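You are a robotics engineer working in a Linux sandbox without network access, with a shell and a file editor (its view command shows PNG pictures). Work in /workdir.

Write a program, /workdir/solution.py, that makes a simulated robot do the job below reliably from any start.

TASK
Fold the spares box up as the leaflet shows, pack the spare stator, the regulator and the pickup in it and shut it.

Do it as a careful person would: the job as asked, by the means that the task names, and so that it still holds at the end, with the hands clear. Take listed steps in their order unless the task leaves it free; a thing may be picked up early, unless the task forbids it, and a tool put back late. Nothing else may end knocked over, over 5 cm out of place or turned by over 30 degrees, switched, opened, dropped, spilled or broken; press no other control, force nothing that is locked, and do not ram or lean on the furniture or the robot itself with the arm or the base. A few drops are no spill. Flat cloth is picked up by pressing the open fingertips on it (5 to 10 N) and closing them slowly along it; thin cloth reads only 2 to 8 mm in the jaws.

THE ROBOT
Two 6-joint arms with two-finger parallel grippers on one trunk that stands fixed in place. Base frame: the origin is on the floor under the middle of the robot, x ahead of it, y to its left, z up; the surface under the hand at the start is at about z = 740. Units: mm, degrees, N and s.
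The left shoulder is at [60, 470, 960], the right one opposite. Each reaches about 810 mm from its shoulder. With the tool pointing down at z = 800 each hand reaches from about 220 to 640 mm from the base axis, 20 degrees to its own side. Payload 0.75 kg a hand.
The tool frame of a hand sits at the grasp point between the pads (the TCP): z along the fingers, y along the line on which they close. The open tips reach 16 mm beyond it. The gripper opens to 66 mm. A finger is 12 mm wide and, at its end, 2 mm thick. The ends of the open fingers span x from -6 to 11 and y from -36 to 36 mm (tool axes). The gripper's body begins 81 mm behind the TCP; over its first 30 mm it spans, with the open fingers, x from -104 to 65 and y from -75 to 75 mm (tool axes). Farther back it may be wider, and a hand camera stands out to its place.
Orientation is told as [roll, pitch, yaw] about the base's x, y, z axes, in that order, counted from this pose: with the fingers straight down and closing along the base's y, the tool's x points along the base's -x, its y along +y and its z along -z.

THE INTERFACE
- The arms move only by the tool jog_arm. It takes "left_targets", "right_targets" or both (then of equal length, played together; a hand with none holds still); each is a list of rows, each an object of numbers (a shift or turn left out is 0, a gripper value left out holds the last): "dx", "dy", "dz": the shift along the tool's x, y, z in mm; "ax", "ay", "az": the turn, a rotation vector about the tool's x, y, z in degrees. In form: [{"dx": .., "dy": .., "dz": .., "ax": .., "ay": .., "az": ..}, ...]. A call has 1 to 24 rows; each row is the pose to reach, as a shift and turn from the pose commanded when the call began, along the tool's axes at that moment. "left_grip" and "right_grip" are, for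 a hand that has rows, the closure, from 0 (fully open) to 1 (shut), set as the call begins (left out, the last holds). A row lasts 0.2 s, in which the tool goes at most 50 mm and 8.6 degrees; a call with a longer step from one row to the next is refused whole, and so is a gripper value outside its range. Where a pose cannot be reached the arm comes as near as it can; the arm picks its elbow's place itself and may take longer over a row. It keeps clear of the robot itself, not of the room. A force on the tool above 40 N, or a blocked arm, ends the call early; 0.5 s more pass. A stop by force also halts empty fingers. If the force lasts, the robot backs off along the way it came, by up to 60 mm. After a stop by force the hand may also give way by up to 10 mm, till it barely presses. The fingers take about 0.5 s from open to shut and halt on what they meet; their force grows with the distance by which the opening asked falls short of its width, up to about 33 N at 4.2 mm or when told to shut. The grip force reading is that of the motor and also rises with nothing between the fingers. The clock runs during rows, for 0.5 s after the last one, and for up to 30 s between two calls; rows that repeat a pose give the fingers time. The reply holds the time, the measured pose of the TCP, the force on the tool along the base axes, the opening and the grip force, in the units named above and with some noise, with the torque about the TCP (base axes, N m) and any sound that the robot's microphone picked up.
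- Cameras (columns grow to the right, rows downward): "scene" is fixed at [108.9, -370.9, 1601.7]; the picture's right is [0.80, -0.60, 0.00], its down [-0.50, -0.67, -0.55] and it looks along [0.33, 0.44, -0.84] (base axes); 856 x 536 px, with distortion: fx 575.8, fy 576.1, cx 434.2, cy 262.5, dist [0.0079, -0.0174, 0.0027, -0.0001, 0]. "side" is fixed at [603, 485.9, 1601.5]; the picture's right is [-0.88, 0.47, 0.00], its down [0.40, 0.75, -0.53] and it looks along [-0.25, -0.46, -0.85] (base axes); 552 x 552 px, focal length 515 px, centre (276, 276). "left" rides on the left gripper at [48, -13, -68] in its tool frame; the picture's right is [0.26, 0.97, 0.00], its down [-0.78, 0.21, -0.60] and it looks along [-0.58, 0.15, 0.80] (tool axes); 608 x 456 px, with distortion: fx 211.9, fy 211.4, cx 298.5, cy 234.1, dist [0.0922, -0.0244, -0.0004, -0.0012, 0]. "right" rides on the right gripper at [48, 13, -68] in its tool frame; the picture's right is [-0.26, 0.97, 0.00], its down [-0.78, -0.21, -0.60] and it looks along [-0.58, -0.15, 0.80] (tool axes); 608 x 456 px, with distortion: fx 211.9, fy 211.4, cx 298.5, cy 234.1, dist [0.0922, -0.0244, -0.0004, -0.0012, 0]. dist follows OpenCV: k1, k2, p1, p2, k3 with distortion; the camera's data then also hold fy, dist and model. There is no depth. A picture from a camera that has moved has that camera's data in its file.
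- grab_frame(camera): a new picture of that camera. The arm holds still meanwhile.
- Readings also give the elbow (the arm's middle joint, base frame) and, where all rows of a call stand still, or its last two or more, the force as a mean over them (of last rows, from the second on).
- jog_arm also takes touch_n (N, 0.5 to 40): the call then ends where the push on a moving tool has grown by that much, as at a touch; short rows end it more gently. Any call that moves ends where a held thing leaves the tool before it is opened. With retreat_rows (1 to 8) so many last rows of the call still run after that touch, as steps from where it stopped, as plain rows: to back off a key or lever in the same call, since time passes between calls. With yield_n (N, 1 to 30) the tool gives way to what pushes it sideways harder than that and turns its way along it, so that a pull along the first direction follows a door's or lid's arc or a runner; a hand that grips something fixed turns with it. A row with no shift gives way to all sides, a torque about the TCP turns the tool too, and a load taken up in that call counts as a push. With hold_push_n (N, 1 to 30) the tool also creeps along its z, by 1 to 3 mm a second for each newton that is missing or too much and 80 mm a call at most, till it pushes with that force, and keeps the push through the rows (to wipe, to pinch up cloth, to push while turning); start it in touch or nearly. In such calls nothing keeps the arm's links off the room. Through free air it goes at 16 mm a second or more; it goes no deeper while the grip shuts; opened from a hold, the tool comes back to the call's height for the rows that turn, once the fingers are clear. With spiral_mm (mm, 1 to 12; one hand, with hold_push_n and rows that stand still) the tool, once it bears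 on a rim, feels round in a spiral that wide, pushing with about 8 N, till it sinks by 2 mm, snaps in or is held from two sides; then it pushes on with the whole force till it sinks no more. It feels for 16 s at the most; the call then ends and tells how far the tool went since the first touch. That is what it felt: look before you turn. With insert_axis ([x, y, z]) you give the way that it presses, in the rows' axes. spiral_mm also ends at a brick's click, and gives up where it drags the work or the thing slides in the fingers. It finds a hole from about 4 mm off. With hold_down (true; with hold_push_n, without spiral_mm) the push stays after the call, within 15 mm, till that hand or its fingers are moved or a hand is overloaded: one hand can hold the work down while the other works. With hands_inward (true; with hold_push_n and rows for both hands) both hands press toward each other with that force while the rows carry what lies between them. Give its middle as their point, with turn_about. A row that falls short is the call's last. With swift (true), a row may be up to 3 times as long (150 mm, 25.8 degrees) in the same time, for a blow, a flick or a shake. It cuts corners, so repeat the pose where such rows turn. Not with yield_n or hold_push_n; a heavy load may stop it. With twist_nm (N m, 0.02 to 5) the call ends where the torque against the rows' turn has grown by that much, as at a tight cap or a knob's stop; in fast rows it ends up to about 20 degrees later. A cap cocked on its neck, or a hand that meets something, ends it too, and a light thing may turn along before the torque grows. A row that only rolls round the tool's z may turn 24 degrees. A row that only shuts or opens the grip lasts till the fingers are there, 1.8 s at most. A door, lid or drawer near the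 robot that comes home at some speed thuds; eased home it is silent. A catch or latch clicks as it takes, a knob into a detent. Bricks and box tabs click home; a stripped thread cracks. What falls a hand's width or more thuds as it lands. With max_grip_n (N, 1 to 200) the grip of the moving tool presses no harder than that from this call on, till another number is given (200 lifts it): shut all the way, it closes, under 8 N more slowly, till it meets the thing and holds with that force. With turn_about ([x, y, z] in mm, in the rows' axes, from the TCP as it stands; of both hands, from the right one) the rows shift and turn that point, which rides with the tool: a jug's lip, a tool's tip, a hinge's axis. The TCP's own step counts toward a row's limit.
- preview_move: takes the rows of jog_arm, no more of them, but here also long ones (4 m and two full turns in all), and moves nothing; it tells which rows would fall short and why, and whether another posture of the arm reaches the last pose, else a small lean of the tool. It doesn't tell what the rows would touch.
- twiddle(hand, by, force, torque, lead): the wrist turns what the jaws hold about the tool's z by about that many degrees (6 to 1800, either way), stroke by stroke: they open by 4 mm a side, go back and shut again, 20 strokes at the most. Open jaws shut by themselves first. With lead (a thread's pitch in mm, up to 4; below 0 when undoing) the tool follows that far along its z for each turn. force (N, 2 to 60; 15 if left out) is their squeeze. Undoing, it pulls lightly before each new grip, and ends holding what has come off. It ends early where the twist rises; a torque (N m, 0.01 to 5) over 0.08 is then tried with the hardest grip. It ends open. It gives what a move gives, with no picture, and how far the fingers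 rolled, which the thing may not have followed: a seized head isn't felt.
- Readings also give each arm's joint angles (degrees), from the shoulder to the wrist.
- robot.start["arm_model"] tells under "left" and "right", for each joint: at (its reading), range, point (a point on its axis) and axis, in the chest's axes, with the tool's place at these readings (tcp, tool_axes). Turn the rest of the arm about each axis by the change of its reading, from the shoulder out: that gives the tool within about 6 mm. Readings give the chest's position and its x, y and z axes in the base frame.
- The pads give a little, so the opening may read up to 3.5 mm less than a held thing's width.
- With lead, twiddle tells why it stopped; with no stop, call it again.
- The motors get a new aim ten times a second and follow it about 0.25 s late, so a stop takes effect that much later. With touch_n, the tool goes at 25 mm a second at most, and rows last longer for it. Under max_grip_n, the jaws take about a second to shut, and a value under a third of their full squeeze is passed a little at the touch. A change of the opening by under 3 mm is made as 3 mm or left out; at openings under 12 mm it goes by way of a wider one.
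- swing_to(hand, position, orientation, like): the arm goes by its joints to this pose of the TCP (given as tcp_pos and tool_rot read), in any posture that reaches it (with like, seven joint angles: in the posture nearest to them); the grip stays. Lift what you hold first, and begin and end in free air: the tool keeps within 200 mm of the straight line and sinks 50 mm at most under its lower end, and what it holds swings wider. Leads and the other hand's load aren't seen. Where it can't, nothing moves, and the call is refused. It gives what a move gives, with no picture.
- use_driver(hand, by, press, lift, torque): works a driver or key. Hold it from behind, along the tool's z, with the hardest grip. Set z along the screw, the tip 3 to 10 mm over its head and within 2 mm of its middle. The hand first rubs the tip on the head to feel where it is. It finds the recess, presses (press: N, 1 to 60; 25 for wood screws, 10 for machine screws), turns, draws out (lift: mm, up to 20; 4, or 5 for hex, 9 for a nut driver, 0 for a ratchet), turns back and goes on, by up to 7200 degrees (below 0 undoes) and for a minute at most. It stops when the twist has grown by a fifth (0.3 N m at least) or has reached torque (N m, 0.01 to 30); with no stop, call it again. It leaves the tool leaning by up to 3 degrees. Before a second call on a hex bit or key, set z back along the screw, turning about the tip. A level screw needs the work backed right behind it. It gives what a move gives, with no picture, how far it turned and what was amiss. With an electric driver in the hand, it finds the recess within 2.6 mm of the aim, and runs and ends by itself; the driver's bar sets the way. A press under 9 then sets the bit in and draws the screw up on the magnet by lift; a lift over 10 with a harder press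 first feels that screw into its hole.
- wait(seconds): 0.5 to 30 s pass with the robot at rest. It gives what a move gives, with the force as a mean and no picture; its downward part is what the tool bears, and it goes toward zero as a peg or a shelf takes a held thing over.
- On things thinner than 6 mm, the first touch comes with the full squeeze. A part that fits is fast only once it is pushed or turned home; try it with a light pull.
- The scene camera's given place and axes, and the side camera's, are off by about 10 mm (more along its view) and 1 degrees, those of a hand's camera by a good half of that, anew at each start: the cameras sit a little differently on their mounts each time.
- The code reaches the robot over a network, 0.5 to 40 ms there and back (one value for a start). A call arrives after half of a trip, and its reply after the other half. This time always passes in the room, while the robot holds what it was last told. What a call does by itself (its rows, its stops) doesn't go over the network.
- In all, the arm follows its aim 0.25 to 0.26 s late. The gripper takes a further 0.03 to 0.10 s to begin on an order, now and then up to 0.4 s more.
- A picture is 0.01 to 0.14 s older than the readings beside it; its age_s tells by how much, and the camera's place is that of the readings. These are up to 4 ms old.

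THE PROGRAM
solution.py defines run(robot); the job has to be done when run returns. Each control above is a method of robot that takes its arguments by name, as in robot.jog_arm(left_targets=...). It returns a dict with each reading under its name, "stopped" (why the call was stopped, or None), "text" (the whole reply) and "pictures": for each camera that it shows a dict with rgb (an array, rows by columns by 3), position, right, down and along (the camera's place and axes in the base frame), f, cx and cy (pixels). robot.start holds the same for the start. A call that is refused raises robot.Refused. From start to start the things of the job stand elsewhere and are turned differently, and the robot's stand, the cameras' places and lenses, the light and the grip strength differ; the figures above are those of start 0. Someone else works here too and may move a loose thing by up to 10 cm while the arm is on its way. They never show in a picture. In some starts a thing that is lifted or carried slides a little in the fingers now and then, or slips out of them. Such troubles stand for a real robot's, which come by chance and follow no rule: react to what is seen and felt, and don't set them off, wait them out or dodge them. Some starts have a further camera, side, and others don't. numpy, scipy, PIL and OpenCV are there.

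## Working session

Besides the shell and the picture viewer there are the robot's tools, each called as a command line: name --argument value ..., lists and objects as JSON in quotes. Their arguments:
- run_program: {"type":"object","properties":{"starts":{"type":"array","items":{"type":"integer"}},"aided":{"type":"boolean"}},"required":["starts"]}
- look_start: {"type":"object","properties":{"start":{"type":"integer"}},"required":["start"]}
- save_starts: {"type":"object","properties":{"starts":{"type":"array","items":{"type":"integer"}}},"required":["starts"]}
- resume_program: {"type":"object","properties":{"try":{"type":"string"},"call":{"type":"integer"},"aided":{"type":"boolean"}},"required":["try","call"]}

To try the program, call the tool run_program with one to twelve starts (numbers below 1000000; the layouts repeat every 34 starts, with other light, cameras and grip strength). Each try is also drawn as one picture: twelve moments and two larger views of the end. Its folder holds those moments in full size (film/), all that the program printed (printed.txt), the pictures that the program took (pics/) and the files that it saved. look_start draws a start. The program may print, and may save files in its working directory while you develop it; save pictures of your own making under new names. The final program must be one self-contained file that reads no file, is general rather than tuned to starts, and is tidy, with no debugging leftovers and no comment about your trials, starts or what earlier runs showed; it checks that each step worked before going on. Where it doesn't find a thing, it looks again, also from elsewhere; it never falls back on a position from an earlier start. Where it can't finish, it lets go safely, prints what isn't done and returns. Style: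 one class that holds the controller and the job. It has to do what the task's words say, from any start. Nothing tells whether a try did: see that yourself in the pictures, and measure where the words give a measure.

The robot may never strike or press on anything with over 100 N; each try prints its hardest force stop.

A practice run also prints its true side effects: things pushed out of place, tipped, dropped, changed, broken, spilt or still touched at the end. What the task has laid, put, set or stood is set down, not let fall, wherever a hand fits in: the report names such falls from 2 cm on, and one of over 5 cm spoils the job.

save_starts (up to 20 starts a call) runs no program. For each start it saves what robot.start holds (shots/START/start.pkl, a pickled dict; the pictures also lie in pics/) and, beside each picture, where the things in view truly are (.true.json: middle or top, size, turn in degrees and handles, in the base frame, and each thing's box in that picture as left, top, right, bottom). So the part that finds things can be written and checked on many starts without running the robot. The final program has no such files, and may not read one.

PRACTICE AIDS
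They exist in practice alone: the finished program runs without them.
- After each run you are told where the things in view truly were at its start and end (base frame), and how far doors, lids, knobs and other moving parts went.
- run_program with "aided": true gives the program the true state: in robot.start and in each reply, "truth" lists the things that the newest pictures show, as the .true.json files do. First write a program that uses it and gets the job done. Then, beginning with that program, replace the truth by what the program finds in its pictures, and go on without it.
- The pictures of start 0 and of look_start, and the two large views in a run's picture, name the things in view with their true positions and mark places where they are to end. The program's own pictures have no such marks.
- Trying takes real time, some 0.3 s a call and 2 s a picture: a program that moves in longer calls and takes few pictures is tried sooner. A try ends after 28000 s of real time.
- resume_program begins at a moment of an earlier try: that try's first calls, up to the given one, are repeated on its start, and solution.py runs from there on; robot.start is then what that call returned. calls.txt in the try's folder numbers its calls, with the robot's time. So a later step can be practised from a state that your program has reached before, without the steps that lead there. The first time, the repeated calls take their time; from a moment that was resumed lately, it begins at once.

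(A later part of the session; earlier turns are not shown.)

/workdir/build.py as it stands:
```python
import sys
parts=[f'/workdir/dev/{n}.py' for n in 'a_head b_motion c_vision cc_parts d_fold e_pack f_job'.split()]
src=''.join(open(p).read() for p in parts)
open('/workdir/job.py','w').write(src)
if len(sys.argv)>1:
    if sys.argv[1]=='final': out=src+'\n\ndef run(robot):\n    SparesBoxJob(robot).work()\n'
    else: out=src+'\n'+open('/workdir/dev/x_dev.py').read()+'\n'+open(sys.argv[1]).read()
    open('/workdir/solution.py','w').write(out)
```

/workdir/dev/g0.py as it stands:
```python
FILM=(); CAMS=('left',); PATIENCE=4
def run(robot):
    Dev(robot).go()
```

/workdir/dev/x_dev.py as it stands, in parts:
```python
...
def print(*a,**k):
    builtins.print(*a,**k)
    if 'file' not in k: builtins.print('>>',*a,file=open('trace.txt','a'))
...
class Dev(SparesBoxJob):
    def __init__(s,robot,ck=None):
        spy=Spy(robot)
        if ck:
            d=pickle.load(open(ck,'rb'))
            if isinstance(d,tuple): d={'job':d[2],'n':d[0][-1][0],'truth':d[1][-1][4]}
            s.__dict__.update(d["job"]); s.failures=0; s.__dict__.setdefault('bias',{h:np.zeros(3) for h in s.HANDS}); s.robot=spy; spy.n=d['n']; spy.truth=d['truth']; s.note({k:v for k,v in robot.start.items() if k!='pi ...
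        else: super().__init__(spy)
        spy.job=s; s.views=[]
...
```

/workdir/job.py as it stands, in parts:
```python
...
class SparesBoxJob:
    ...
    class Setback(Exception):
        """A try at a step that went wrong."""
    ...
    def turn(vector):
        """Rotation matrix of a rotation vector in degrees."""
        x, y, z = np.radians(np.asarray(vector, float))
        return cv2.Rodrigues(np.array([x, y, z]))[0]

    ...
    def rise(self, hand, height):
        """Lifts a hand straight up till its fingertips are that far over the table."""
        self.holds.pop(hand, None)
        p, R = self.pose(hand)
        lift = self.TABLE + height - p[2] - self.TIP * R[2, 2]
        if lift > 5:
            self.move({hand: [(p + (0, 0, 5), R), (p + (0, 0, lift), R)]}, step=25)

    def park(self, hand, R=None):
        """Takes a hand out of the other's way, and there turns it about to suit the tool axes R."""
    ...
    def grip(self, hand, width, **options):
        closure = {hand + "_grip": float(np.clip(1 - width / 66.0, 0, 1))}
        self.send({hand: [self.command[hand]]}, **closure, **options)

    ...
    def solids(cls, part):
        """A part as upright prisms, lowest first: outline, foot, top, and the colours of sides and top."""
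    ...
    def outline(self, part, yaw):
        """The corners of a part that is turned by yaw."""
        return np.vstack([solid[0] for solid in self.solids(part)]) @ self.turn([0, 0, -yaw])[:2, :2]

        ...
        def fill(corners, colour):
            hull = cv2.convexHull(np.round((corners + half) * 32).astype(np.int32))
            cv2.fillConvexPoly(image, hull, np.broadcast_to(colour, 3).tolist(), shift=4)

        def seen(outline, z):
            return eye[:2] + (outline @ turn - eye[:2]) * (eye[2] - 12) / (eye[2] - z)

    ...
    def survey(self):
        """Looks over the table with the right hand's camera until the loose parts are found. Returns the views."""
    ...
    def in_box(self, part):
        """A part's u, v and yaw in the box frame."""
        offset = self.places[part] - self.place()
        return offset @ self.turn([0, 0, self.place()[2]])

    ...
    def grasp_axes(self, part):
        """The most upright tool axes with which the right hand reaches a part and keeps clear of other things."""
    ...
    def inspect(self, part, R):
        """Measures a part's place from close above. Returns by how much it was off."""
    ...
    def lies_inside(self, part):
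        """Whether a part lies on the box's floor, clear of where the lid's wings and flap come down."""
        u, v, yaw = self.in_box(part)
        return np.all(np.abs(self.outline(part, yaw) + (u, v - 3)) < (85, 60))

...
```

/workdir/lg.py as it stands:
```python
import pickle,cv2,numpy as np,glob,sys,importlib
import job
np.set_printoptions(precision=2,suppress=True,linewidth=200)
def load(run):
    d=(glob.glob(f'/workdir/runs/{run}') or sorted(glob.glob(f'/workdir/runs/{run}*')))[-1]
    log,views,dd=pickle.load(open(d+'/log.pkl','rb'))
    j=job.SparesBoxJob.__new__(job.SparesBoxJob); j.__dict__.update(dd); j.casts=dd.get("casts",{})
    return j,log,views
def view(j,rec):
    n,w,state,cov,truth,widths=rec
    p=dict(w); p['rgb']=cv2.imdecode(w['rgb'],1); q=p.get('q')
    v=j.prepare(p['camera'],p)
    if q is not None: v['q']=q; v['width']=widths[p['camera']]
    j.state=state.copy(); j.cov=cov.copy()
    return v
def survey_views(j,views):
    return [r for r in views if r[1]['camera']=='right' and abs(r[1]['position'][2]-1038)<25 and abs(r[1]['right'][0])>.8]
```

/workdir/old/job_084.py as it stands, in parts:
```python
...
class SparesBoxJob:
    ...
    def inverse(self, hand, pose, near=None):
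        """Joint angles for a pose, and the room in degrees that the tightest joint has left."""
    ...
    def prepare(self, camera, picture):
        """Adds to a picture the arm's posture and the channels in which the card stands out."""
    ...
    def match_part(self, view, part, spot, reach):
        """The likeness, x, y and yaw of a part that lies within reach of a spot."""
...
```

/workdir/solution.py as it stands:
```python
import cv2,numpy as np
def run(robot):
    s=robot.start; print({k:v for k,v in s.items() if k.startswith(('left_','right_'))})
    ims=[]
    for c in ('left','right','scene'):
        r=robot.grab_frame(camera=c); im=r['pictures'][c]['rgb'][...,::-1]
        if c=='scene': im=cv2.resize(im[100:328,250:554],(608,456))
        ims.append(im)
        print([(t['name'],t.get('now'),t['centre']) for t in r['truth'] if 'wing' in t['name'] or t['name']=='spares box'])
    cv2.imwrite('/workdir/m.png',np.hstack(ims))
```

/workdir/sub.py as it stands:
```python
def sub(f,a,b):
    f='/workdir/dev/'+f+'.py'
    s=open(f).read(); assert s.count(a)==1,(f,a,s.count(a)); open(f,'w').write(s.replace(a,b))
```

```bash
cd /workdir; ls runs/084_start221/pics | grep png | awk -F_ '$1>=735 && $1<=800' | tr '\n' ' '; python3 - <<'P'
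import json,glob
for f in sorted(glob.glob('runs/084_start221/pics/*_right.json')):
    n=int(f.split('/')[-1].split('_')[0])
    if 720<n<830:
        d=json.load(open(f)); print(n,{k:v for k,v in d.items() if k in('position','along','time_s')})
P
```

```text
737_right.png 742_right.png 746_right.png 750_right.png 761_right.png 762_scene.png 770_right.png 776_right.png 793_left.png 794_right.png 795_scene.png 796_side.png 722 {'position': [293.4, -250.4, 894.7], 'along': [0.5742, -0.1366, -0.8072]}
728 {'position': [397.8, -210.4, 873.7], 'along': [0.546, -0.1783, -0.8186]}
737 {'position': [421.4, -57.0, 899.9], 'along': [0.5493, -0.1801, -0.816]}
742 {'position': [406.1, -279.6, 893.7], 'along': [0.382, 0.4532, -0.8054]}
746 {'position': [414.2, -243.0, 899.1], 'along': [0.4402, -0.3783, -0.8144]}
750 {'position': [407.8, -279.8, 897.6], 'along': [0.3851, 0.4585, -0.8009]}
761 {'position': [457.5, -182.3, 876.3], 'along': [-0.1998, -0.5582, -0.8053]}
770 {'position': [460.8, -100.4, 894.1], 'along': [-0.217, -0.5601, -0.7995]}
776 {'position': [402.5, -122.0, 897.7], 'along': [0.6112, -0.1179, -0.7826]}
794 {'position': [400.4, -315.9, 980.1], 'along': [-0.6144, 0.1478, -0.775]}
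802 {'position': [418.8, -113.3, 900.6], 'along': [0.5744, -0.1231, -0.8093]}
826 {'position': [300.0, -289.5, 1001.0], 'along': [0.5738, -0.1359, -0.8077]}
```

```bash
cd /workdir; python3 -c "
from PIL import Image
import glob
fs=['750_right','761_right','770_right','776_right','802_right']
ims=[Image.open(f'runs/084_start221/pics/{f}.png').convert('RGB') for f in fs]
m=Image.new('RGB',(608*3,456*2))
for k,i in enumerate(ims): m.paste(i,(608*(k%3),456*(k//3)))
m.paste(Image.open('runs/084_start221/pics/795_scene.png').convert('RGB').crop((250,150,554,378)).resize((608,456)),(1216,456))
m.save('m.png')"
```

```text
(no output)
```

View /workdir/m.png

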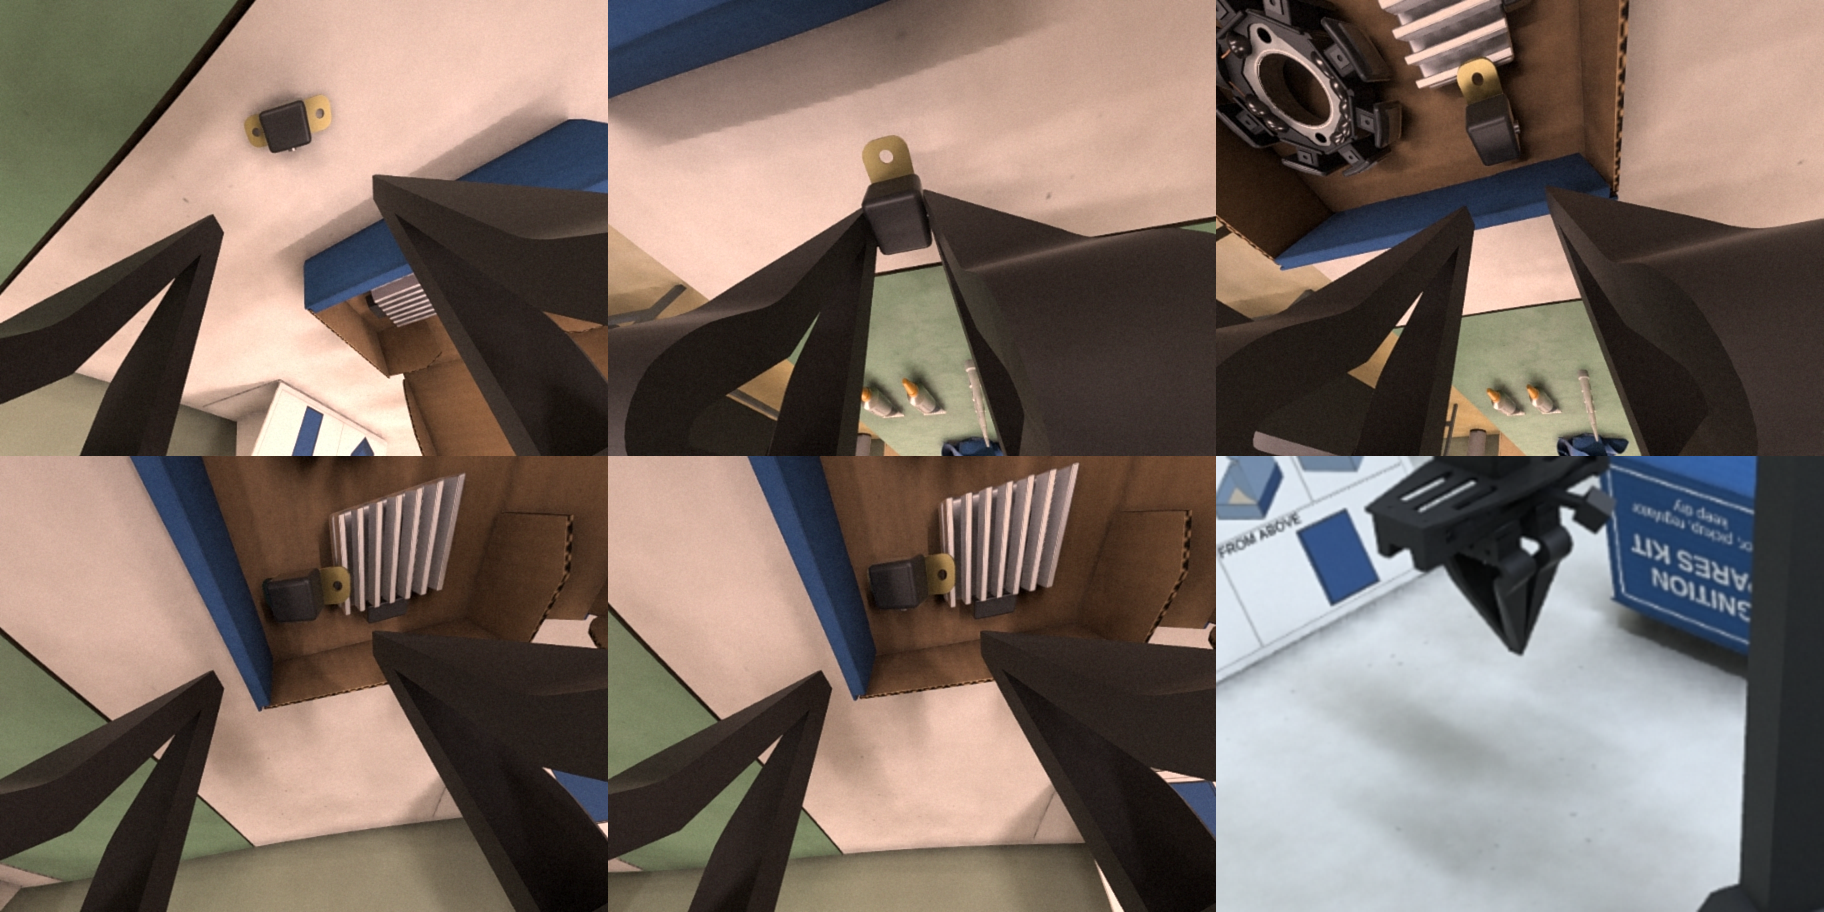

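```bash
cd /workdir; cat dev/cc_parts.py; cat t37.py; cat t40.py; cat runs/084_start221/pics/750_right.json
```

```text
    # ------------------------------------------------------------------ seeing the parts and the table

    @classmethod
    def solids(cls, part):
        """A part as upright prisms, lowest first: outline, foot, top, and the colours of sides and top."""
        def block(x, y, width, depth):
            return np.array([(-1, -1), (1, -1), (1, 1), (-1, 1)]) * (width / 2, depth / 2) + (x, y)

        def disc(radius):
            return radius * np.array([cls.turn([0, 0, a])[:2, 0] for a in range(0, 360, 15)])

        if part == "stator":
            poles = [block(32, 0, 14, 19) @ cls.turn([0, 0, a])[:2, :2] for a in range(0, 360, 45)]
            return ([(disc(27), 0, 22, 0.13, 0.13)] + [(pole, 0, 22, 0.2, 0.16) for pole in poles]
                    + [(disc(19), 18, 18, 0.45, 0.45), (disc(13), 18, 18, None, None)])
        if part == "regulator":
            return ([(block(0, 5, 56, 44), 0, 8, 0.55, 0.45), (block(0, -23, 23, 12), 1, 15, 0.15, 0.15)]
                    + [(block(8.2 * k, 5.5, 2.5, 45), 8, 22, 0.5, 0.5) for k in range(-3, 4)]
                    + [(block(8.2 * k, 5.5, 2.8, 45), 22, 22, 1.0, 1.0) for k in range(-3, 4)])
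        brass = (0.6, 0.56, 0.28)
        return [(block(0, 0, 52, 18), 0, 2, brass, brass), (block(0, 0, 24, 22), 2, 21, 0.15, 0.15)]

    def outline(self, part, yaw):
        """The corners of a part that is turned by yaw."""
        return np.vstack([solid[0] for solid in self.solids(part)]) @ self.turn([0, 0, -yaw])[:2, :2]

    def clear_map(self, view, xs, ys, height):
        """A view's colours over a grid on the table, and where the view is clear of its own fingers."""
        pixels = self.table_map(view, xs, ys, height).astype(np.float32)
        valid = np.all((pixels > 1) & (pixels < np.array(view["light"].shape[::-1]) - 2), -1)
        if view["camera"] in self.HANDS:
            eye = self.camera_pose(view)
            points = np.stack(np.broadcast_arrays(xs[None], ys[:, None], self.TABLE + height), -1)
            rays = (points - eye[0]) @ eye[1]
            valid &= np.linalg.norm(rays[..., :2], axis=-1) < 1.8 * rays[..., 2]
            (shift, axes), errors = self.mount[view["camera"]], self.state[self.slot[view["camera"]][6:]]
            x, y, z = np.moveaxis(rays @ (self.turn(errors[3:]) @ axes).T, -1, 0)
            ahead, beside, behind = shift + errors[:3] - (11, 0, self.TIP)
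            passes_at = beside + y / np.maximum(z / -behind, -x / (ahead + 30))
            valid &= (x * behind < z * ahead) | (np.abs(passes_at) < view["width"] / 2 - 2) & (x > -1.3 * z)
        return cv2.remap(view["colour"].astype(np.float32), pixels[..., 0], pixels[..., 1], cv2.INTER_LINEAR), valid

    def parts_map(self, view, xs, ys):
        """A map at the parts' height, where it is clear, and where it shows neither card nor a packed part."""
        image, valid = self.clear_map(view, xs, ys, 12)
        red, green, blue = np.moveaxis(image + 0.01, -1, 0)
        card = valid & (red > 1.22 * blue)
        if card.sum() > 1500:
            card &= green < red * (np.median(green[card] / red[card]) + 0.09)
            plain = cv2.morphologyEx(np.uint8(valid & ~card & (blue < 1.6 * red)), cv2.MORPH_OPEN, np.ones((3, 3))) > 0
        else:
            plain = valid.copy()
        for part in self.packed:
            x, y, _ = self.places[part]
            plain &= np.hypot(xs[None] - x, ys[:, None] - y) > self.PARTS[part]["radius"] + 1
        return image, valid, plain

    def draw_part(self, part, yaw, shine, eye, ground, shadow, half):
        """A part with its shadow as a camera at eye, counted from the part's foot, maps it on the table."""
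        def fill(corners, colour):
            hull = cv2.convexHull(np.round((corners + half) * 32).astype(np.int32))
            cv2.fillConvexPoly(image, hull, np.broadcast_to(colour, 3).tolist(), shift=4)

        def seen(outline, z):
            return eye[:2] + (outline @ turn - eye[:2]) * (eye[2] - 12) / (eye[2] - z)

        image, turn = np.tile(np.float32(ground), (4 * half + 1, 4 * half + 1, 1)), self.turn([0, 0, -yaw])[:2, :2]
        solids = self.solids(part)
        fill(seen(np.vstack([solid[0] for solid in solids if solid[2] > 5]), 0), shadow * ground)
        image = cv2.blur(cv2.blur(image, (25, 25)), (25, 25))
        for outline, foot, top, *colours in solids:
            for corners, colour in zip((np.r_[seen(outline, foot), seen(outline, top)], seen(outline, top)), colours):
                fill(corners, np.minimum(shine * np.array(colour), 1.05) if colour else shadow ** 2 * ground)
        return cv2.GaussianBlur(image, (0, 0), 0.8 + eye @ eye / eye[2] / 170)[::2, ::2]

    def match_part(self, view, part, spot, reach):
        """The likeness, x, y and yaw of a part that lies within reach of a spot."""
        half = self.PARTS[part]["radius"] + 12
        grid = np.arange(-half - reach, half + reach + 1.0)
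        image, valid, plain = self.parts_map(view, spot[0] + grid, spot[1] + grid)
        if valid[reach:-reach, reach:-reach].mean() < 0.8 or plain.sum() < 300:
            return 0.0, *spot[:2], 0.0
        if self.floor_under(spot) > self.TABLE:
            ground, shadow = np.array([0.62, 0.48, 0.34]), 1.0
        else:
            ground, shadow = np.median(image[plain & (image.mean(2) >= np.median(image[plain].mean(1)))], axis=0), 0.5
        image[~plain] = ground
        eye = self.camera_pose(view)[0]

        def with_detail(picture):
            return picture, picture - cv2.GaussianBlur(picture, (0, 0), 5)

        def match(x, y, yaw, shine, mask=None, within=np.inf):
            template = self.draw_part(part, yaw, shine, eye - (x, y, self.TABLE), ground, shadow, half)
            scores = sum(cv2.matchTemplate(*pair, cv2.TM_CCOEFF_NORMED, mask=mask) / 2
                         for pair in zip(layers, with_detail(template)))
            near = np.isfinite(scores) & (np.hypot(xs[None] - x, ys[:, None] - y) < within)
            _, score, _, (i, j) = cv2.minMaxLoc(np.where(near, scores, -1))
            patch = image[j:j + len(template), i:i + len(template)]
            score -= 0.3 * max(0, abs(np.log(patch.std((0, 1)).mean() / template.std((0, 1)).mean() + 0.01)) - 0.3)
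            return float(score), xs[i], ys[j], yaw, shine

        layers, xs, ys = with_detail(image), spot[0] + grid[half:-half], spot[1] + grid[half:-half]
        _, x, y, yaw, _ = max(match(*spot[:2], yaw, 1.25) for yaw in range(0, self.PARTS[part]["period"], 10))
        likeness, *best = max(match(x, y, yaw + turn, shine) for turn in range(-6, 7, 2) for shine in (0.9, 1.25, 1.7))
        # What lies beside a part must not pull the match off by a fin.
        silhouette = np.zeros((2 * half + 1, 2 * half + 1), np.uint8)
        cv2.fillConvexPoly(silhouette, cv2.convexHull(np.int32(self.outline(part, best[2]) + half)), 1)
        return likeness, *match(*best, cv2.dilate(silhouette, np.ones((17, 17), np.uint8)), 14)[1:4]

    def spot_parts(self, view):
        """Matches the parts with the dark spots of a view. Yields a part, its likeness, x, y and yaw."""
        xs, ys = np.arange(200, 720, 2.0), np.arange(-650, 400, 2.0)
        image, valid, plain = self.parts_map(view, xs, ys)
        light = np.where(plain, image.max(2), np.percentile(image.max(2)[valid], 70))
        ground = cv2.medianBlur(np.clip(200 * light, 0, 255).astype(np.uint8), 71) / 200
        dark = cv2.GaussianBlur(np.clip(0.88 - light / (ground + 0.01), 0, 0.25) * (ground > 0.4), (0, 0), 7)
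        near = valid & (np.hypot(xs[None] - view["position"][0], ys[:, None] - view["position"][1]) < 330)
        peaks = np.argwhere((dark == cv2.dilate(dark, np.ones((25, 25)))) & (dark > 0.025) & near)
        for (j, i), part in itertools.product(sorted(peaks, key=lambda peak: -dark[tuple(peak)])[:8], self.PARTS):
            yield part, self.match_part(view, part, (xs[i], ys[j]), 24)

    @staticmethod
    def assign(matches):
        """Gives each part its best match, the clearest first, and no two the same spot."""
        found = {}
        for part, match in sorted(matches, key=lambda entry: -entry[1][0]):
            if part not in found and all(np.hypot(match[1] - m[1], match[2] - m[2]) > 40 for m in found.values()):
                found[part] = match
        return found

    def map_table(self, views):
        """Finds the table's near edge, and the spots at the right where a part can be set aside."""
        xs, ys = np.arange(120, 660, 2.0), np.arange(-460, 60, 2.0)
        maps = [self.clear_map(view, xs, ys, 0) for view in views]
        white = np.any([valid & (np.ptp(image, axis=2) < 0.16 * image.mean(2)) & (image.mean(2) > 0.4)
                        for image, valid in maps], 0)
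        blank = np.zeros(white.shape, np.uint8)
        for name, (p, R) in self.panel_frames().items():
            corners = (p + np.array(self.PANELS[name][3]) @ R[:, :2].T)[:, :2] - (xs[0], ys[0])
            cv2.fillConvexPoly(blank, np.round(corners / 2).astype(np.int32), 1)
        bare = (cv2.dilate(blank, np.ones((21, 21), np.uint8)) == 0) & (ys > -310)[:, None]
        steps = np.zeros((2, len(xs) - 8))
        for image, valid in maps:
            near, far, both = image[:, :-8], image[:, 8:], (valid & bare)[:, :-8] & (valid & bare)[:, 8:]
            lows = np.min([image[:, k:k - 8].mean(2) for k in range(8)], 0)
            change = np.maximum(np.abs(far - near).max(2), far.mean(2) - lows) / (far.mean(2) + 0.05)
            steps += [((change > 0.13) & both).sum(0), both.sum(0)]
        stepped = (steps[0] > 0.75 * steps[1]) & (steps[1] > 20) & (xs[4:-4] < 360)
        self.edge = xs[:-8][stepped].max(initial=150) + 2
        inside = cv2.distanceTransform(np.uint8(np.pad(white & (xs > self.edge), 1)), cv2.DIST_L2, 3)[1:-1, 1:-1] * 2
        spots = [(x, y, inside[j, i]) for i, x in enumerate(xs) for j, y in enumerate(ys) if i % 5 == j % 5 == 0
                 and x > 290 and y < -245 and np.hypot(x - 60, y + 470) < 565]
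        spots = np.array(spots)
        self.vacant = spots[spots[:, 2] >= min(48, np.percentile(spots[:, 2], 90)), :2]
from lg import *
import glob,os,importlib.util
spec=importlib.util.spec_from_file_location('oj','old/job_084.py'); oj=importlib.util.module_from_spec(spec); spec.loader.exec_module(oj)
import re
for d in sys.argv[1:]:
    j,log,views=load(d); j.casts={}
    o=oj.SparesBoxJob.__new__(oj.SparesBoxJob); o.__dict__.update(j.__dict__)
    seen=set()
    for r in views:
        if r[1]['camera'] not in seen: seen.add(r[1]['camera']); view(j,r)
    P=[(int(m[1]),m[2]) for m in re.finditer(r'^(\d+) P (\w+)',open(f'runs/{d}/trace.txt').read(),re.M)]
    row=d+' '
    j.packed=o.packed=set()
    for n,part in P:
        r=[r for r in views if r[0]==n][0]; t=r[4].get({'stator':'spare stator'}.get(part,part))
        row+=' %s %.2f>%.2f'%(part[0],*[k.match_part(view(k,r),part,np.r_[t['centre'][:2],0],40)[0] for k in (o,j)])
    print(row)
    c=[]
    for r in views[12::7]:
        a=[]
        for k in (o,j):
            v=view(k,r); f=k.fit([v],(3,1.5)); a+=[f['count'],f['share']]
        c.append(a)
    c=np.array(c); print('    edges',c.mean(0),'worse',(c[:,2]<0.8*c[:,0]-5).sum(),'better',(c[:,0]<0.8*c[:,2]-5).sum(),len(c))
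from lg import *
j,log,views=load('085_start224')
R=j.turn([-22,0,0])@j.tool(90,7,0)
for x,y,yaw in ((404,-80,3),(446,-106,3),(446,-106,-1.2),(450,-108,-1.6),(450,-108,-5)):
    j.state[j.slot['place']]=x,y,yaw
    o=[j.inverse('right',j.at((20,174,3),j.tool(90,37,90)))[1]]
    for P,RR,sd in (((-140,205,0),j.turn([0,0,-7])@R,33),((-140,205,90),R,33),((-60,205,8),R,12),((-80,205,90),R,12)):
        sd*=np.sign(RR[:,1]@(-1,0,0)); o.append(j.inverse('left',j.at(P,RR,sd))[1])
    print(x,y,yaw,np.round(o,1))
{"position": [407.8, -279.8, 897.6], "right": [-0.7531, 0.6578, 0.0144], "down": [0.5335, 0.5976, 0.5987], "along": [0.3851, 0.4585, -0.8009], "f": 211.9, "cx": 298.5, "cy": 234.1, "fy": 211.4, "dist": [0.0922, -0.0244, -0.0004, -0.0012, 0], "model": "radial", "age_s": 0.031}
```

```bash
cd /workdir; sed -n 1,140p dev/c_vision.py
```

```text
    # ------------------------------------------------------------------ model and pictures

    def setup_model(self):
        """The estimated state: each arm's and camera's errors, the box's pose and its creases."""
        spreads = {h: [1.2, 1.2, 1.2, 2.5, 2.5, 2.5, 6, 6, 6, 0.5, 0.5, 0.5] for h in self.HANDS}
        spreads.update({c: [12, 12, 12, 0.9, 0.9, 0.9] for c in self.fixed_cameras})
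        spreads["box"] = [30, 30, 0.05, 0.02, 0.02, 8]
        spreads["creases"] = [0.05] * len(self.CREASES)
        ends = np.cumsum([len(s) for s in spreads.values()])
        self.slot = {k: np.arange(e - len(s), e) for (k, s), e in zip(spreads.items(), ends)}
        self.slot.update(zip(self.CREASES, self.slot["creases"]), place=self.slot["box"][[0, 1, 5]])
        self.state = np.zeros(ends[-1])
        self.cov = np.diag(np.concatenate(list(spreads.values())) ** 2)
        self.state[self.slot["box"][2]] = self.TABLE
        self.casts = {}  # how warm or cool each camera shows the table in its first picture
        self.faces, marks = {}, []
        for index, (name, panel) in enumerate(self.PANELS.items()):
            corners = np.array(panel[3], float)
            faces = [(0, 0, 1, self.CARD), (0, 0, -1, 0)]
            for a, b in zip(corners, np.roll(corners, -1, 0)):
                length = np.linalg.norm(b - a)
                t = (b - a) / length
                faces.append((t[1], -t[0], 0, t[1] * a[0] - t[0] * a[1]))
                if length > 9:
                    for s in np.linspace(3, length - 3, max(2, int(length / 5))):
                        marks += [(index, *(a + t * s), z, *t, 0) for z in (0, self.CARD)]
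            self.faces[name] = np.array(faces, float)
        self.marks = np.array(marks)

    def box_frame(self, state=None):
        box = (self.state if state is None else state)[self.slot["box"]]
        return box[:3].copy(), self.turn([0, 0, box[5]]) @ self.turn([box[3], box[4], 0])

    def panel_frames(self, state=None):
        """For each panel the shift and turn from the flat blank's coordinates to the base frame."""
        state = self.state if state is None else state
        frames = {"floor": self.box_frame(state)}
        for name in self.CREASES:
            parent, point, axis, _ = self.PANELS[name]
            p, R = frames[parent]
            fold = self.turn(np.r_[axis, 0] * state[self.slot[name]])
            point = np.r_[point, self.CARD / 2]
            frames[name] = p + R @ (point - fold @ point), R @ fold
        return frames

    def place_marks(self, marks, state):
        frames = list(self.panel_frames(state).values())
        index = marks[:, 0].astype(int)
        p, R = np.array([f[0] for f in frames])[index], np.array([f[1] for f in frames])[index]
        return p + np.einsum("nij,nj->ni", R, marks[:, 1:4]), np.einsum("nij,nj->ni", R, marks[:, 4:7])

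    def camera_mount(self, hand, picture):
        R = self.read_pose(hand)[1]
        axes = np.array([picture["right"], picture["down"], picture["along"]]).T
        return np.array([47.5, -12.7 if hand == "left" else 12.7, -68.0]), R.T @ axes

    @staticmethod
    def white_point(rgb, spread):
        """The colour of the brightest pixels among those that are grey within a spread."""
        light = rgb.mean(1)
        pale = np.ptp(rgb, axis=1) <= spread * (light + 1)
        if not pale.any():
            return np.full(3, light.max())
        return np.median(rgb[pale & (light >= np.percentile(light[pale], 80))], axis=0) + 1

    def prepare(self, camera, picture):
        """Adds to a picture the arm's posture and the channels in which the card stands out."""
        view = dict(picture, camera=camera)
        view["axes"] = np.array([picture["right"], picture["down"], picture["along"]], float).T
        if camera in self.HANDS:
            view["q"], view["width"] = self.joints(camera), self.reading[camera + "_width"]
        rgb = cv2.GaussianBlur(picture["rgb"].astype(np.float32), (0, 0), 0.7)
        exposed = rgb[::2, ::2][rgb[::2, ::2].mean(2) < 250]
        if camera not in self.casts:
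            red, _, blue = self.white_point(exposed, 0.42)
            self.casts[camera] = np.array([2 * red, red + blue, 2 * blue]) / (red + blue)
        white = self.white_point(exposed / self.casts[camera], 0.22) * self.casts[camera]
        white *= max(1, 0.8 * np.percentile(rgb.mean(2), 98) / white.mean())
        view["colour"] = rgb = np.minimum(rgb / white, max(1, 255 / white.max()))
        view["light"] = rgb.mean(2)
        view["warm"] = warm = (rgb[..., 0] - rgb[..., 2]) / (rgb.sum(2) + 0.12)
        view["kind"] = np.select([(warm > 0.08) & (view["light"] > 0.1), warm < -0.1,
                                  (np.abs(warm) < 0.06) & (view["light"] > 0.42)], [1, -1, 0], 2).astype(np.int8)
        return view

    def grab(self, camera):
        return self.prepare(camera, self.robot.grab_frame(camera=camera)["pictures"][camera])

    def camera_pose(self, view, state=None, jitter=np.zeros(6)):
        """Where the camera of a view truly was."""
        errors = (self.state if state is None else state)[self.slot[view["camera"]]]
        if view["camera"] not in self.HANDS:
            return view["position"] + errors[:3], self.turn(errors[3:]) @ view["axes"]
        shift, axes = self.mount[view["camera"]]
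        R = view["axes"] @ axes.T
        p, R = self.corrected(view["camera"], (view["position"] - R @ shift, R), view["q"], errors[:6])
        R = self.turn(jitter[3:]) @ R
        return p + jitter[:3] + R @ (shift + errors[6:9]), R @ self.turn(errors[9:]) @ axes

    @staticmethod
    def project(view, eye, points):
        c = (points - eye[0]) @ eye[1]
        depth = np.maximum(c[..., 2], 1e-3)
        x, y = c[..., 0] / depth, c[..., 1] / depth
        k1, k2, p1, p2, k3 = view.get("dist", np.zeros(5))
        r = np.minimum(x * x + y * y, 3.5)
        g = 1 + r * (k1 + r * (k2 + r * k3))
        return np.stack([view["f"] * (x * g + 2 * p1 * x * y + p2 * (r + 2 * x * x)) + view["cx"] - 0.5,
                         view.get("fy", view["f"]) * (y * g + p1 * (r + 2 * y * y) + 2 * p2 * x * y)
                         + view["cy"] - 0.5], -1)

    @staticmethod
    def rays(view, eye, pixels):
        K = np.array([[view["f"], 0, view["cx"] - 0.5], [0, view.get("fy", view["f"]), view["cy"] - 0.5], [0, 0, 1]])
        flat = cv2.undistortPoints(np.asarray(pixels, float).reshape(-1, 1, 2), K,
                                   np.asarray(view.get("dist", np.zeros(5)), float))[:, 0]
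        return np.c_[flat, np.ones(len(flat))] @ eye[1].T

    @staticmethod
    def sample(image, pixels, outside=0.0):
        return map_coordinates(image, [pixels[..., 1], pixels[..., 0]], order=1, cval=outside)

    def cast(self, frames, origin, rays):
        """What each ray meets first: 1 for plain card, -1 for its blue outside, 0 for nothing; and how far off."""
        label, nearest = np.zeros(len(rays)), np.full(len(rays), np.inf)
        for name, (p, R) in frames.items():
            faces = self.faces[name]
            normals = faces[:, :3] @ R.T
            slope = rays @ normals.T + 1e-12
            t = (faces[:, 3] - normals @ (origin - p)) / slope
            entry = np.where(slope < 0, t, -np.inf)
            near = entry.max(1)
            hit = (near < np.where(slope > 0, t, np.inf).min(1)) & (near > 0) & (near < nearest)
            nearest[hit] = near[hit]
            label[hit] = np.where(entry[hit].argmax(1) == 1, -1, 1)
        return label, nearest

    def find_edges(self, view, state, jitter, reach):
        """Matches the model's visible colour edges to the picture, searching up to reach mm to both sides."""
        eye = self.camera_pose(view, state, jitter)
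```

```bash
cd /workdir; cat lg.py; cat > t41.py <<'P'
from lg import *
import json,importlib.util
from PIL import Image
spec=importlib.util.spec_from_file_location('oj','old/job_084.py'); oj=importlib.util.module_from_spec(spec); spec.loader.exec_module(oj)
j,log,views=load('085_start221'); j.casts={}
o=oj.SparesBoxJob.__new__(oj.SparesBoxJob); o.__dict__.update(j.__dict__)
def pic(k,n,run='084_start221'):
    d=json.load(open(f'runs/{run}/pics/{n:03d}_right.json')); d['rgb']=np.array(Image.open(f'runs/{run}/pics/{n:03d}_right.png').convert('RGB'))
    for key in('position','right','down','along'): d[key]=np.array(d[key])
    sh,ax=k.mount['right']; R=np.array([d['right'],d['down'],d['along']]).T@ax.T
    q=k.inverse('right',(d['position']-R@sh,R))[0]
    k.reading['right_joint angles']=list(np.insert(q,2,0)); k.reading['right_width']=66
    return k.prepare('right',d)
pic(j,9)
j.packed=o.packed=set()
for n in (742,746,750):
    for k in (o,j):
        v=pic(k,n); 
        print(n,np.round(k.match_part(v,'pickup',np.array([440,-260,0]),40),2),end='   ')
    print()
P
ls runs/084_start221/pics | grep right.png | head -3; python3 t41.py; grep ' P pickup' runs/085_start221/trace.txt
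```

```text
import pickle,cv2,numpy as np,glob,sys,importlib
import job
np.set_printoptions(precision=2,suppress=True,linewidth=200)
def load(run):
    d=(glob.glob(f'/workdir/runs/{run}') or sorted(glob.glob(f'/workdir/runs/{run}*')))[-1]
    log,views,dd=pickle.load(open(d+'/log.pkl','rb'))
    j=job.SparesBoxJob.__new__(job.SparesBoxJob); j.__dict__.update(dd); j.casts=dd.get("casts",{})
    return j,log,views
def view(j,rec):
    n,w,state,cov,truth,widths=rec
    p=dict(w); p['rgb']=cv2.imdecode(w['rgb'],1); q=p.get('q')
    v=j.prepare(p['camera'],p)
    if q is not None: v['q']=q; v['width']=widths[p['camera']]
    j.state=state.copy(); j.cov=cov.copy()
    return v
def survey_views(j,views):
    return [r for r in views if r[1]['camera']=='right' and abs(r[1]['position'][2]-1038)<25 and abs(r[1]['right'][0])>.8]
000_right.png
009_right.png
024_right.png
742 [   0.67  429.   -264.     66.  ]   742 [   0.81  430.   -262.    158.  ]   
746 [   0.83  430.   -262.    158.  ]   746 [   0.83  430.   -262.    158.  ]   
750 [   0.66  431.   -259.     72.  ]   750 [   0.81  430.   -263.    158.  ]   
98 P pickup 0.87 [360. -24.] err -2,1,1 tilt 0
```

```bash
cd /workdir; cat > /tmp/e.py <<'P'
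from sub import sub
sub('e_pack','''    def pick(self, part):
        """Grips a part with the right hand. Returns the tool's axes."""
        facts = self.PARTS[part]
        if part not in self.places:
            self.survey()
        self.park("left")
        self.rise("right", 90)
        self.grip("right", facts["open"])
        for _ in range(3):
            if self.inspect(part, self.grasp_axes(part)) < 16:
                break
        R = self.grasp_axes(part)
''','''    def locate(self, part):
        """Looks at a part till its place is sure."""
        if part not in self.places:
            self.survey()
        self.park("left")
        self.rise("right", 90)
        self.grip("right", self.PARTS[part]["open"])
        for _ in range(3):
            if self.inspect(part, self.grasp_axes(part)) < 16:
                return

    def pick(self, part):
        """Grips a part that has been located with the right hand. Returns the tool's axes."""
        facts, R = self.PARTS[part], self.grasp_axes(part)
''')
sub('e_pack','''            return
        R = self.pick(part)
        place = self.places[part]
''','''            return
        self.locate(part)
        R = self.pick(part)
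        place = self.places[part]
''')
sub('e_pack','''    def lies_inside(self, part):
        """Whether a part lies on the box's floor, clear of where the lid's wings and flap come down."""
        u, v, yaw = self.in_box(part)
        return np.all(np.abs(self.outline(part, yaw) + (u, v - 3)) < (85, 60))
''','''    def lies_right(self, part):
        """Whether a part lies in its corner of the box, clear of where the lid's wings and flap come down."""
        u, v, yaw = self.in_box(part)
        return (np.linalg.norm(np.subtract(self.PARTS[part]["goal"], (u, v))) < 30
                and np.all(np.abs(self.outline(part, yaw, 5) + (u, v - 3)) < (85, 60)))
''')
sub('e_pack','''        for _ in range(3):
            grasp = self.pick(part)
''','''        for _ in range(3):
            self.locate(part)
            if self.lies_right(part):
                break
            grasp = self.pick(part)
''')
sub('e_pack','''            if self.lies_inside(part):
                self.packed.add(part)
                return
        raise self.Setback(f"the {part} doesn't lie right")
''','''            if self.lies_right(part):
                break
        else:
            raise self.Setback(f"the {part} doesn't lie right")
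        self.packed.add(part)
''')
sub('cc_parts','''    def outline(self, part, yaw):
        """The corners of a part that is turned by yaw."""
        return np.vstack([solid[0] for solid in self.solids(part)]) @ self.turn([0, 0, -yaw])[:2, :2]
''','''    def outline(self, part, yaw, above=0.0):
        """The corners of what a part that is turned by yaw has above a height."""
        corners = np.vstack([solid[0] for solid in self.solids(part) if solid[2] > above])
        return corners @ self.turn([0, 0, -yaw])[:2, :2]
''')
sub('cc_parts','''        solids = self.solids(part)
        fill(seen(np.vstack([solid[0] for solid in solids if solid[2] > 5]), 0), shadow * ground)
        image = cv2.blur(cv2.blur(image, (25, 25)), (25, 25))
        for outline, foot, top, *colours in solids:
''','''        fill(seen(self.outline(part, 0, 5), 0), shadow * ground)
        image = cv2.blur(cv2.blur(image, (25, 25)), (25, 25))
        for outline, foot, top, *colours in self.solids(part):
''')
P
python3 /tmp/e.py 2>&1 || PYTHONPATH=. python3 /tmp/e.py; sed -i "s/s.__dict__.setdefault('bias',{h:np.zeros(3) for h in s.HANDS});/s.__dict__.setdefault('casts',{});/" dev/x_dev.py; python3 build.py dev/g0.py; python3 t41.py; grep -n "lies_inside" job.py
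```

```text
742 [   0.67  429.   -264.     66.  ]   742 [   0.81  430.   -262.    158.  ]   
746 [   0.83  430.   -262.    158.  ]   746 [   0.83  430.   -262.    158.  ]   
750 [   0.66  431.   -259.     72.  ]   750 [   0.81  430.   -263.    158.  ]   
```

```bash
cd /workdir; cat > t42.py <<'P'
import pickle,glob,numpy as np,job
np.set_printoptions(precision=0,suppress=True,linewidth=200)
G={k:np.array(v['goal']) for k,v in job.SparesBoxJob.PARTS.items()}
out={k:[] for k in G}
for p in sorted(glob.glob('runs/0[78]*/ck_19.pkl')):
    d=pickle.load(open(p,'rb'))['job']; j=job.SparesBoxJob.__new__(job.SparesBoxJob); j.__dict__.update(d)
    for k in G:
        if k in j.places: out[k].append(j.in_box(k)[:2]-G[k])
for k,v in out.items():
    v=np.array(v); print(k,len(v),v.mean(0),np.sort(np.linalg.norm(v,axis=1))[-12:])
P
python3 t42.py
```

```text
stator 36 [-5. -3.] [ 7.  7.  7.  7.  7.  7.  8.  8.  8.  8.  8. 10.]
regulator 36 [-1. -2.] [3. 3. 4. 4. 4. 4. 4. 4. 5. 5. 5. 5.]
pickup 36 [-3. -2.] [4. 4. 5. 5. 6. 6. 6. 6. 6. 6. 6. 6.]
```

```bash
cd /workdir; cat > /tmp/e.py <<'P'
from sub import sub
sub('e_pack','''        """Whether a part lies in its corner of the box, clear of where the lid's wings and flap come down."""
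        u, v, yaw = self.in_box(part)
        return (np.linalg.norm(np.subtract(self.PARTS[part]["goal"], (u, v))) < 30
                and np.all(np.abs(self.outline(part, yaw, 5) + (u, v - 3)) < (85, 60)))
''','''        """Whether a part lies in the box, leaving room for the lid's wings and flap and for the parts to come."""
        u, v, yaw = self.in_box(part)
        last = len(self.packed) == len(self.PARTS) - 1
        return ((last or np.linalg.norm(np.subtract(self.PARTS[part]["goal"], (u, v))) < 15)
                and np.all(np.abs(self.outline(part, yaw, 5) + (u, v - 3)) < (85, 60)))
''')
P
PYTHONPATH=. python3 /tmp/e.py; python3 build.py dev/g0.py; python3 -c "import solution"; python3 -c "
for s in range(240,276): print(s,s%34,end='; ')"
```

```text
240 2; 241 3; 242 4; 243 5; 244 6; 245 7; 246 8; 247 9; 248 10; 249 11; 250 12; 251 13; 252 14; 253 15; 254 16; 255 17; 256 18; 257 19; 258 20; 259 21; 260 22; 261 23; 262 24; 263 25; 264 26; 265 27; 266 28; 267 29; 268 30; 269 31; 270 32; 271 33; 272 0; 273 1; 274 2; 275 3; 
```

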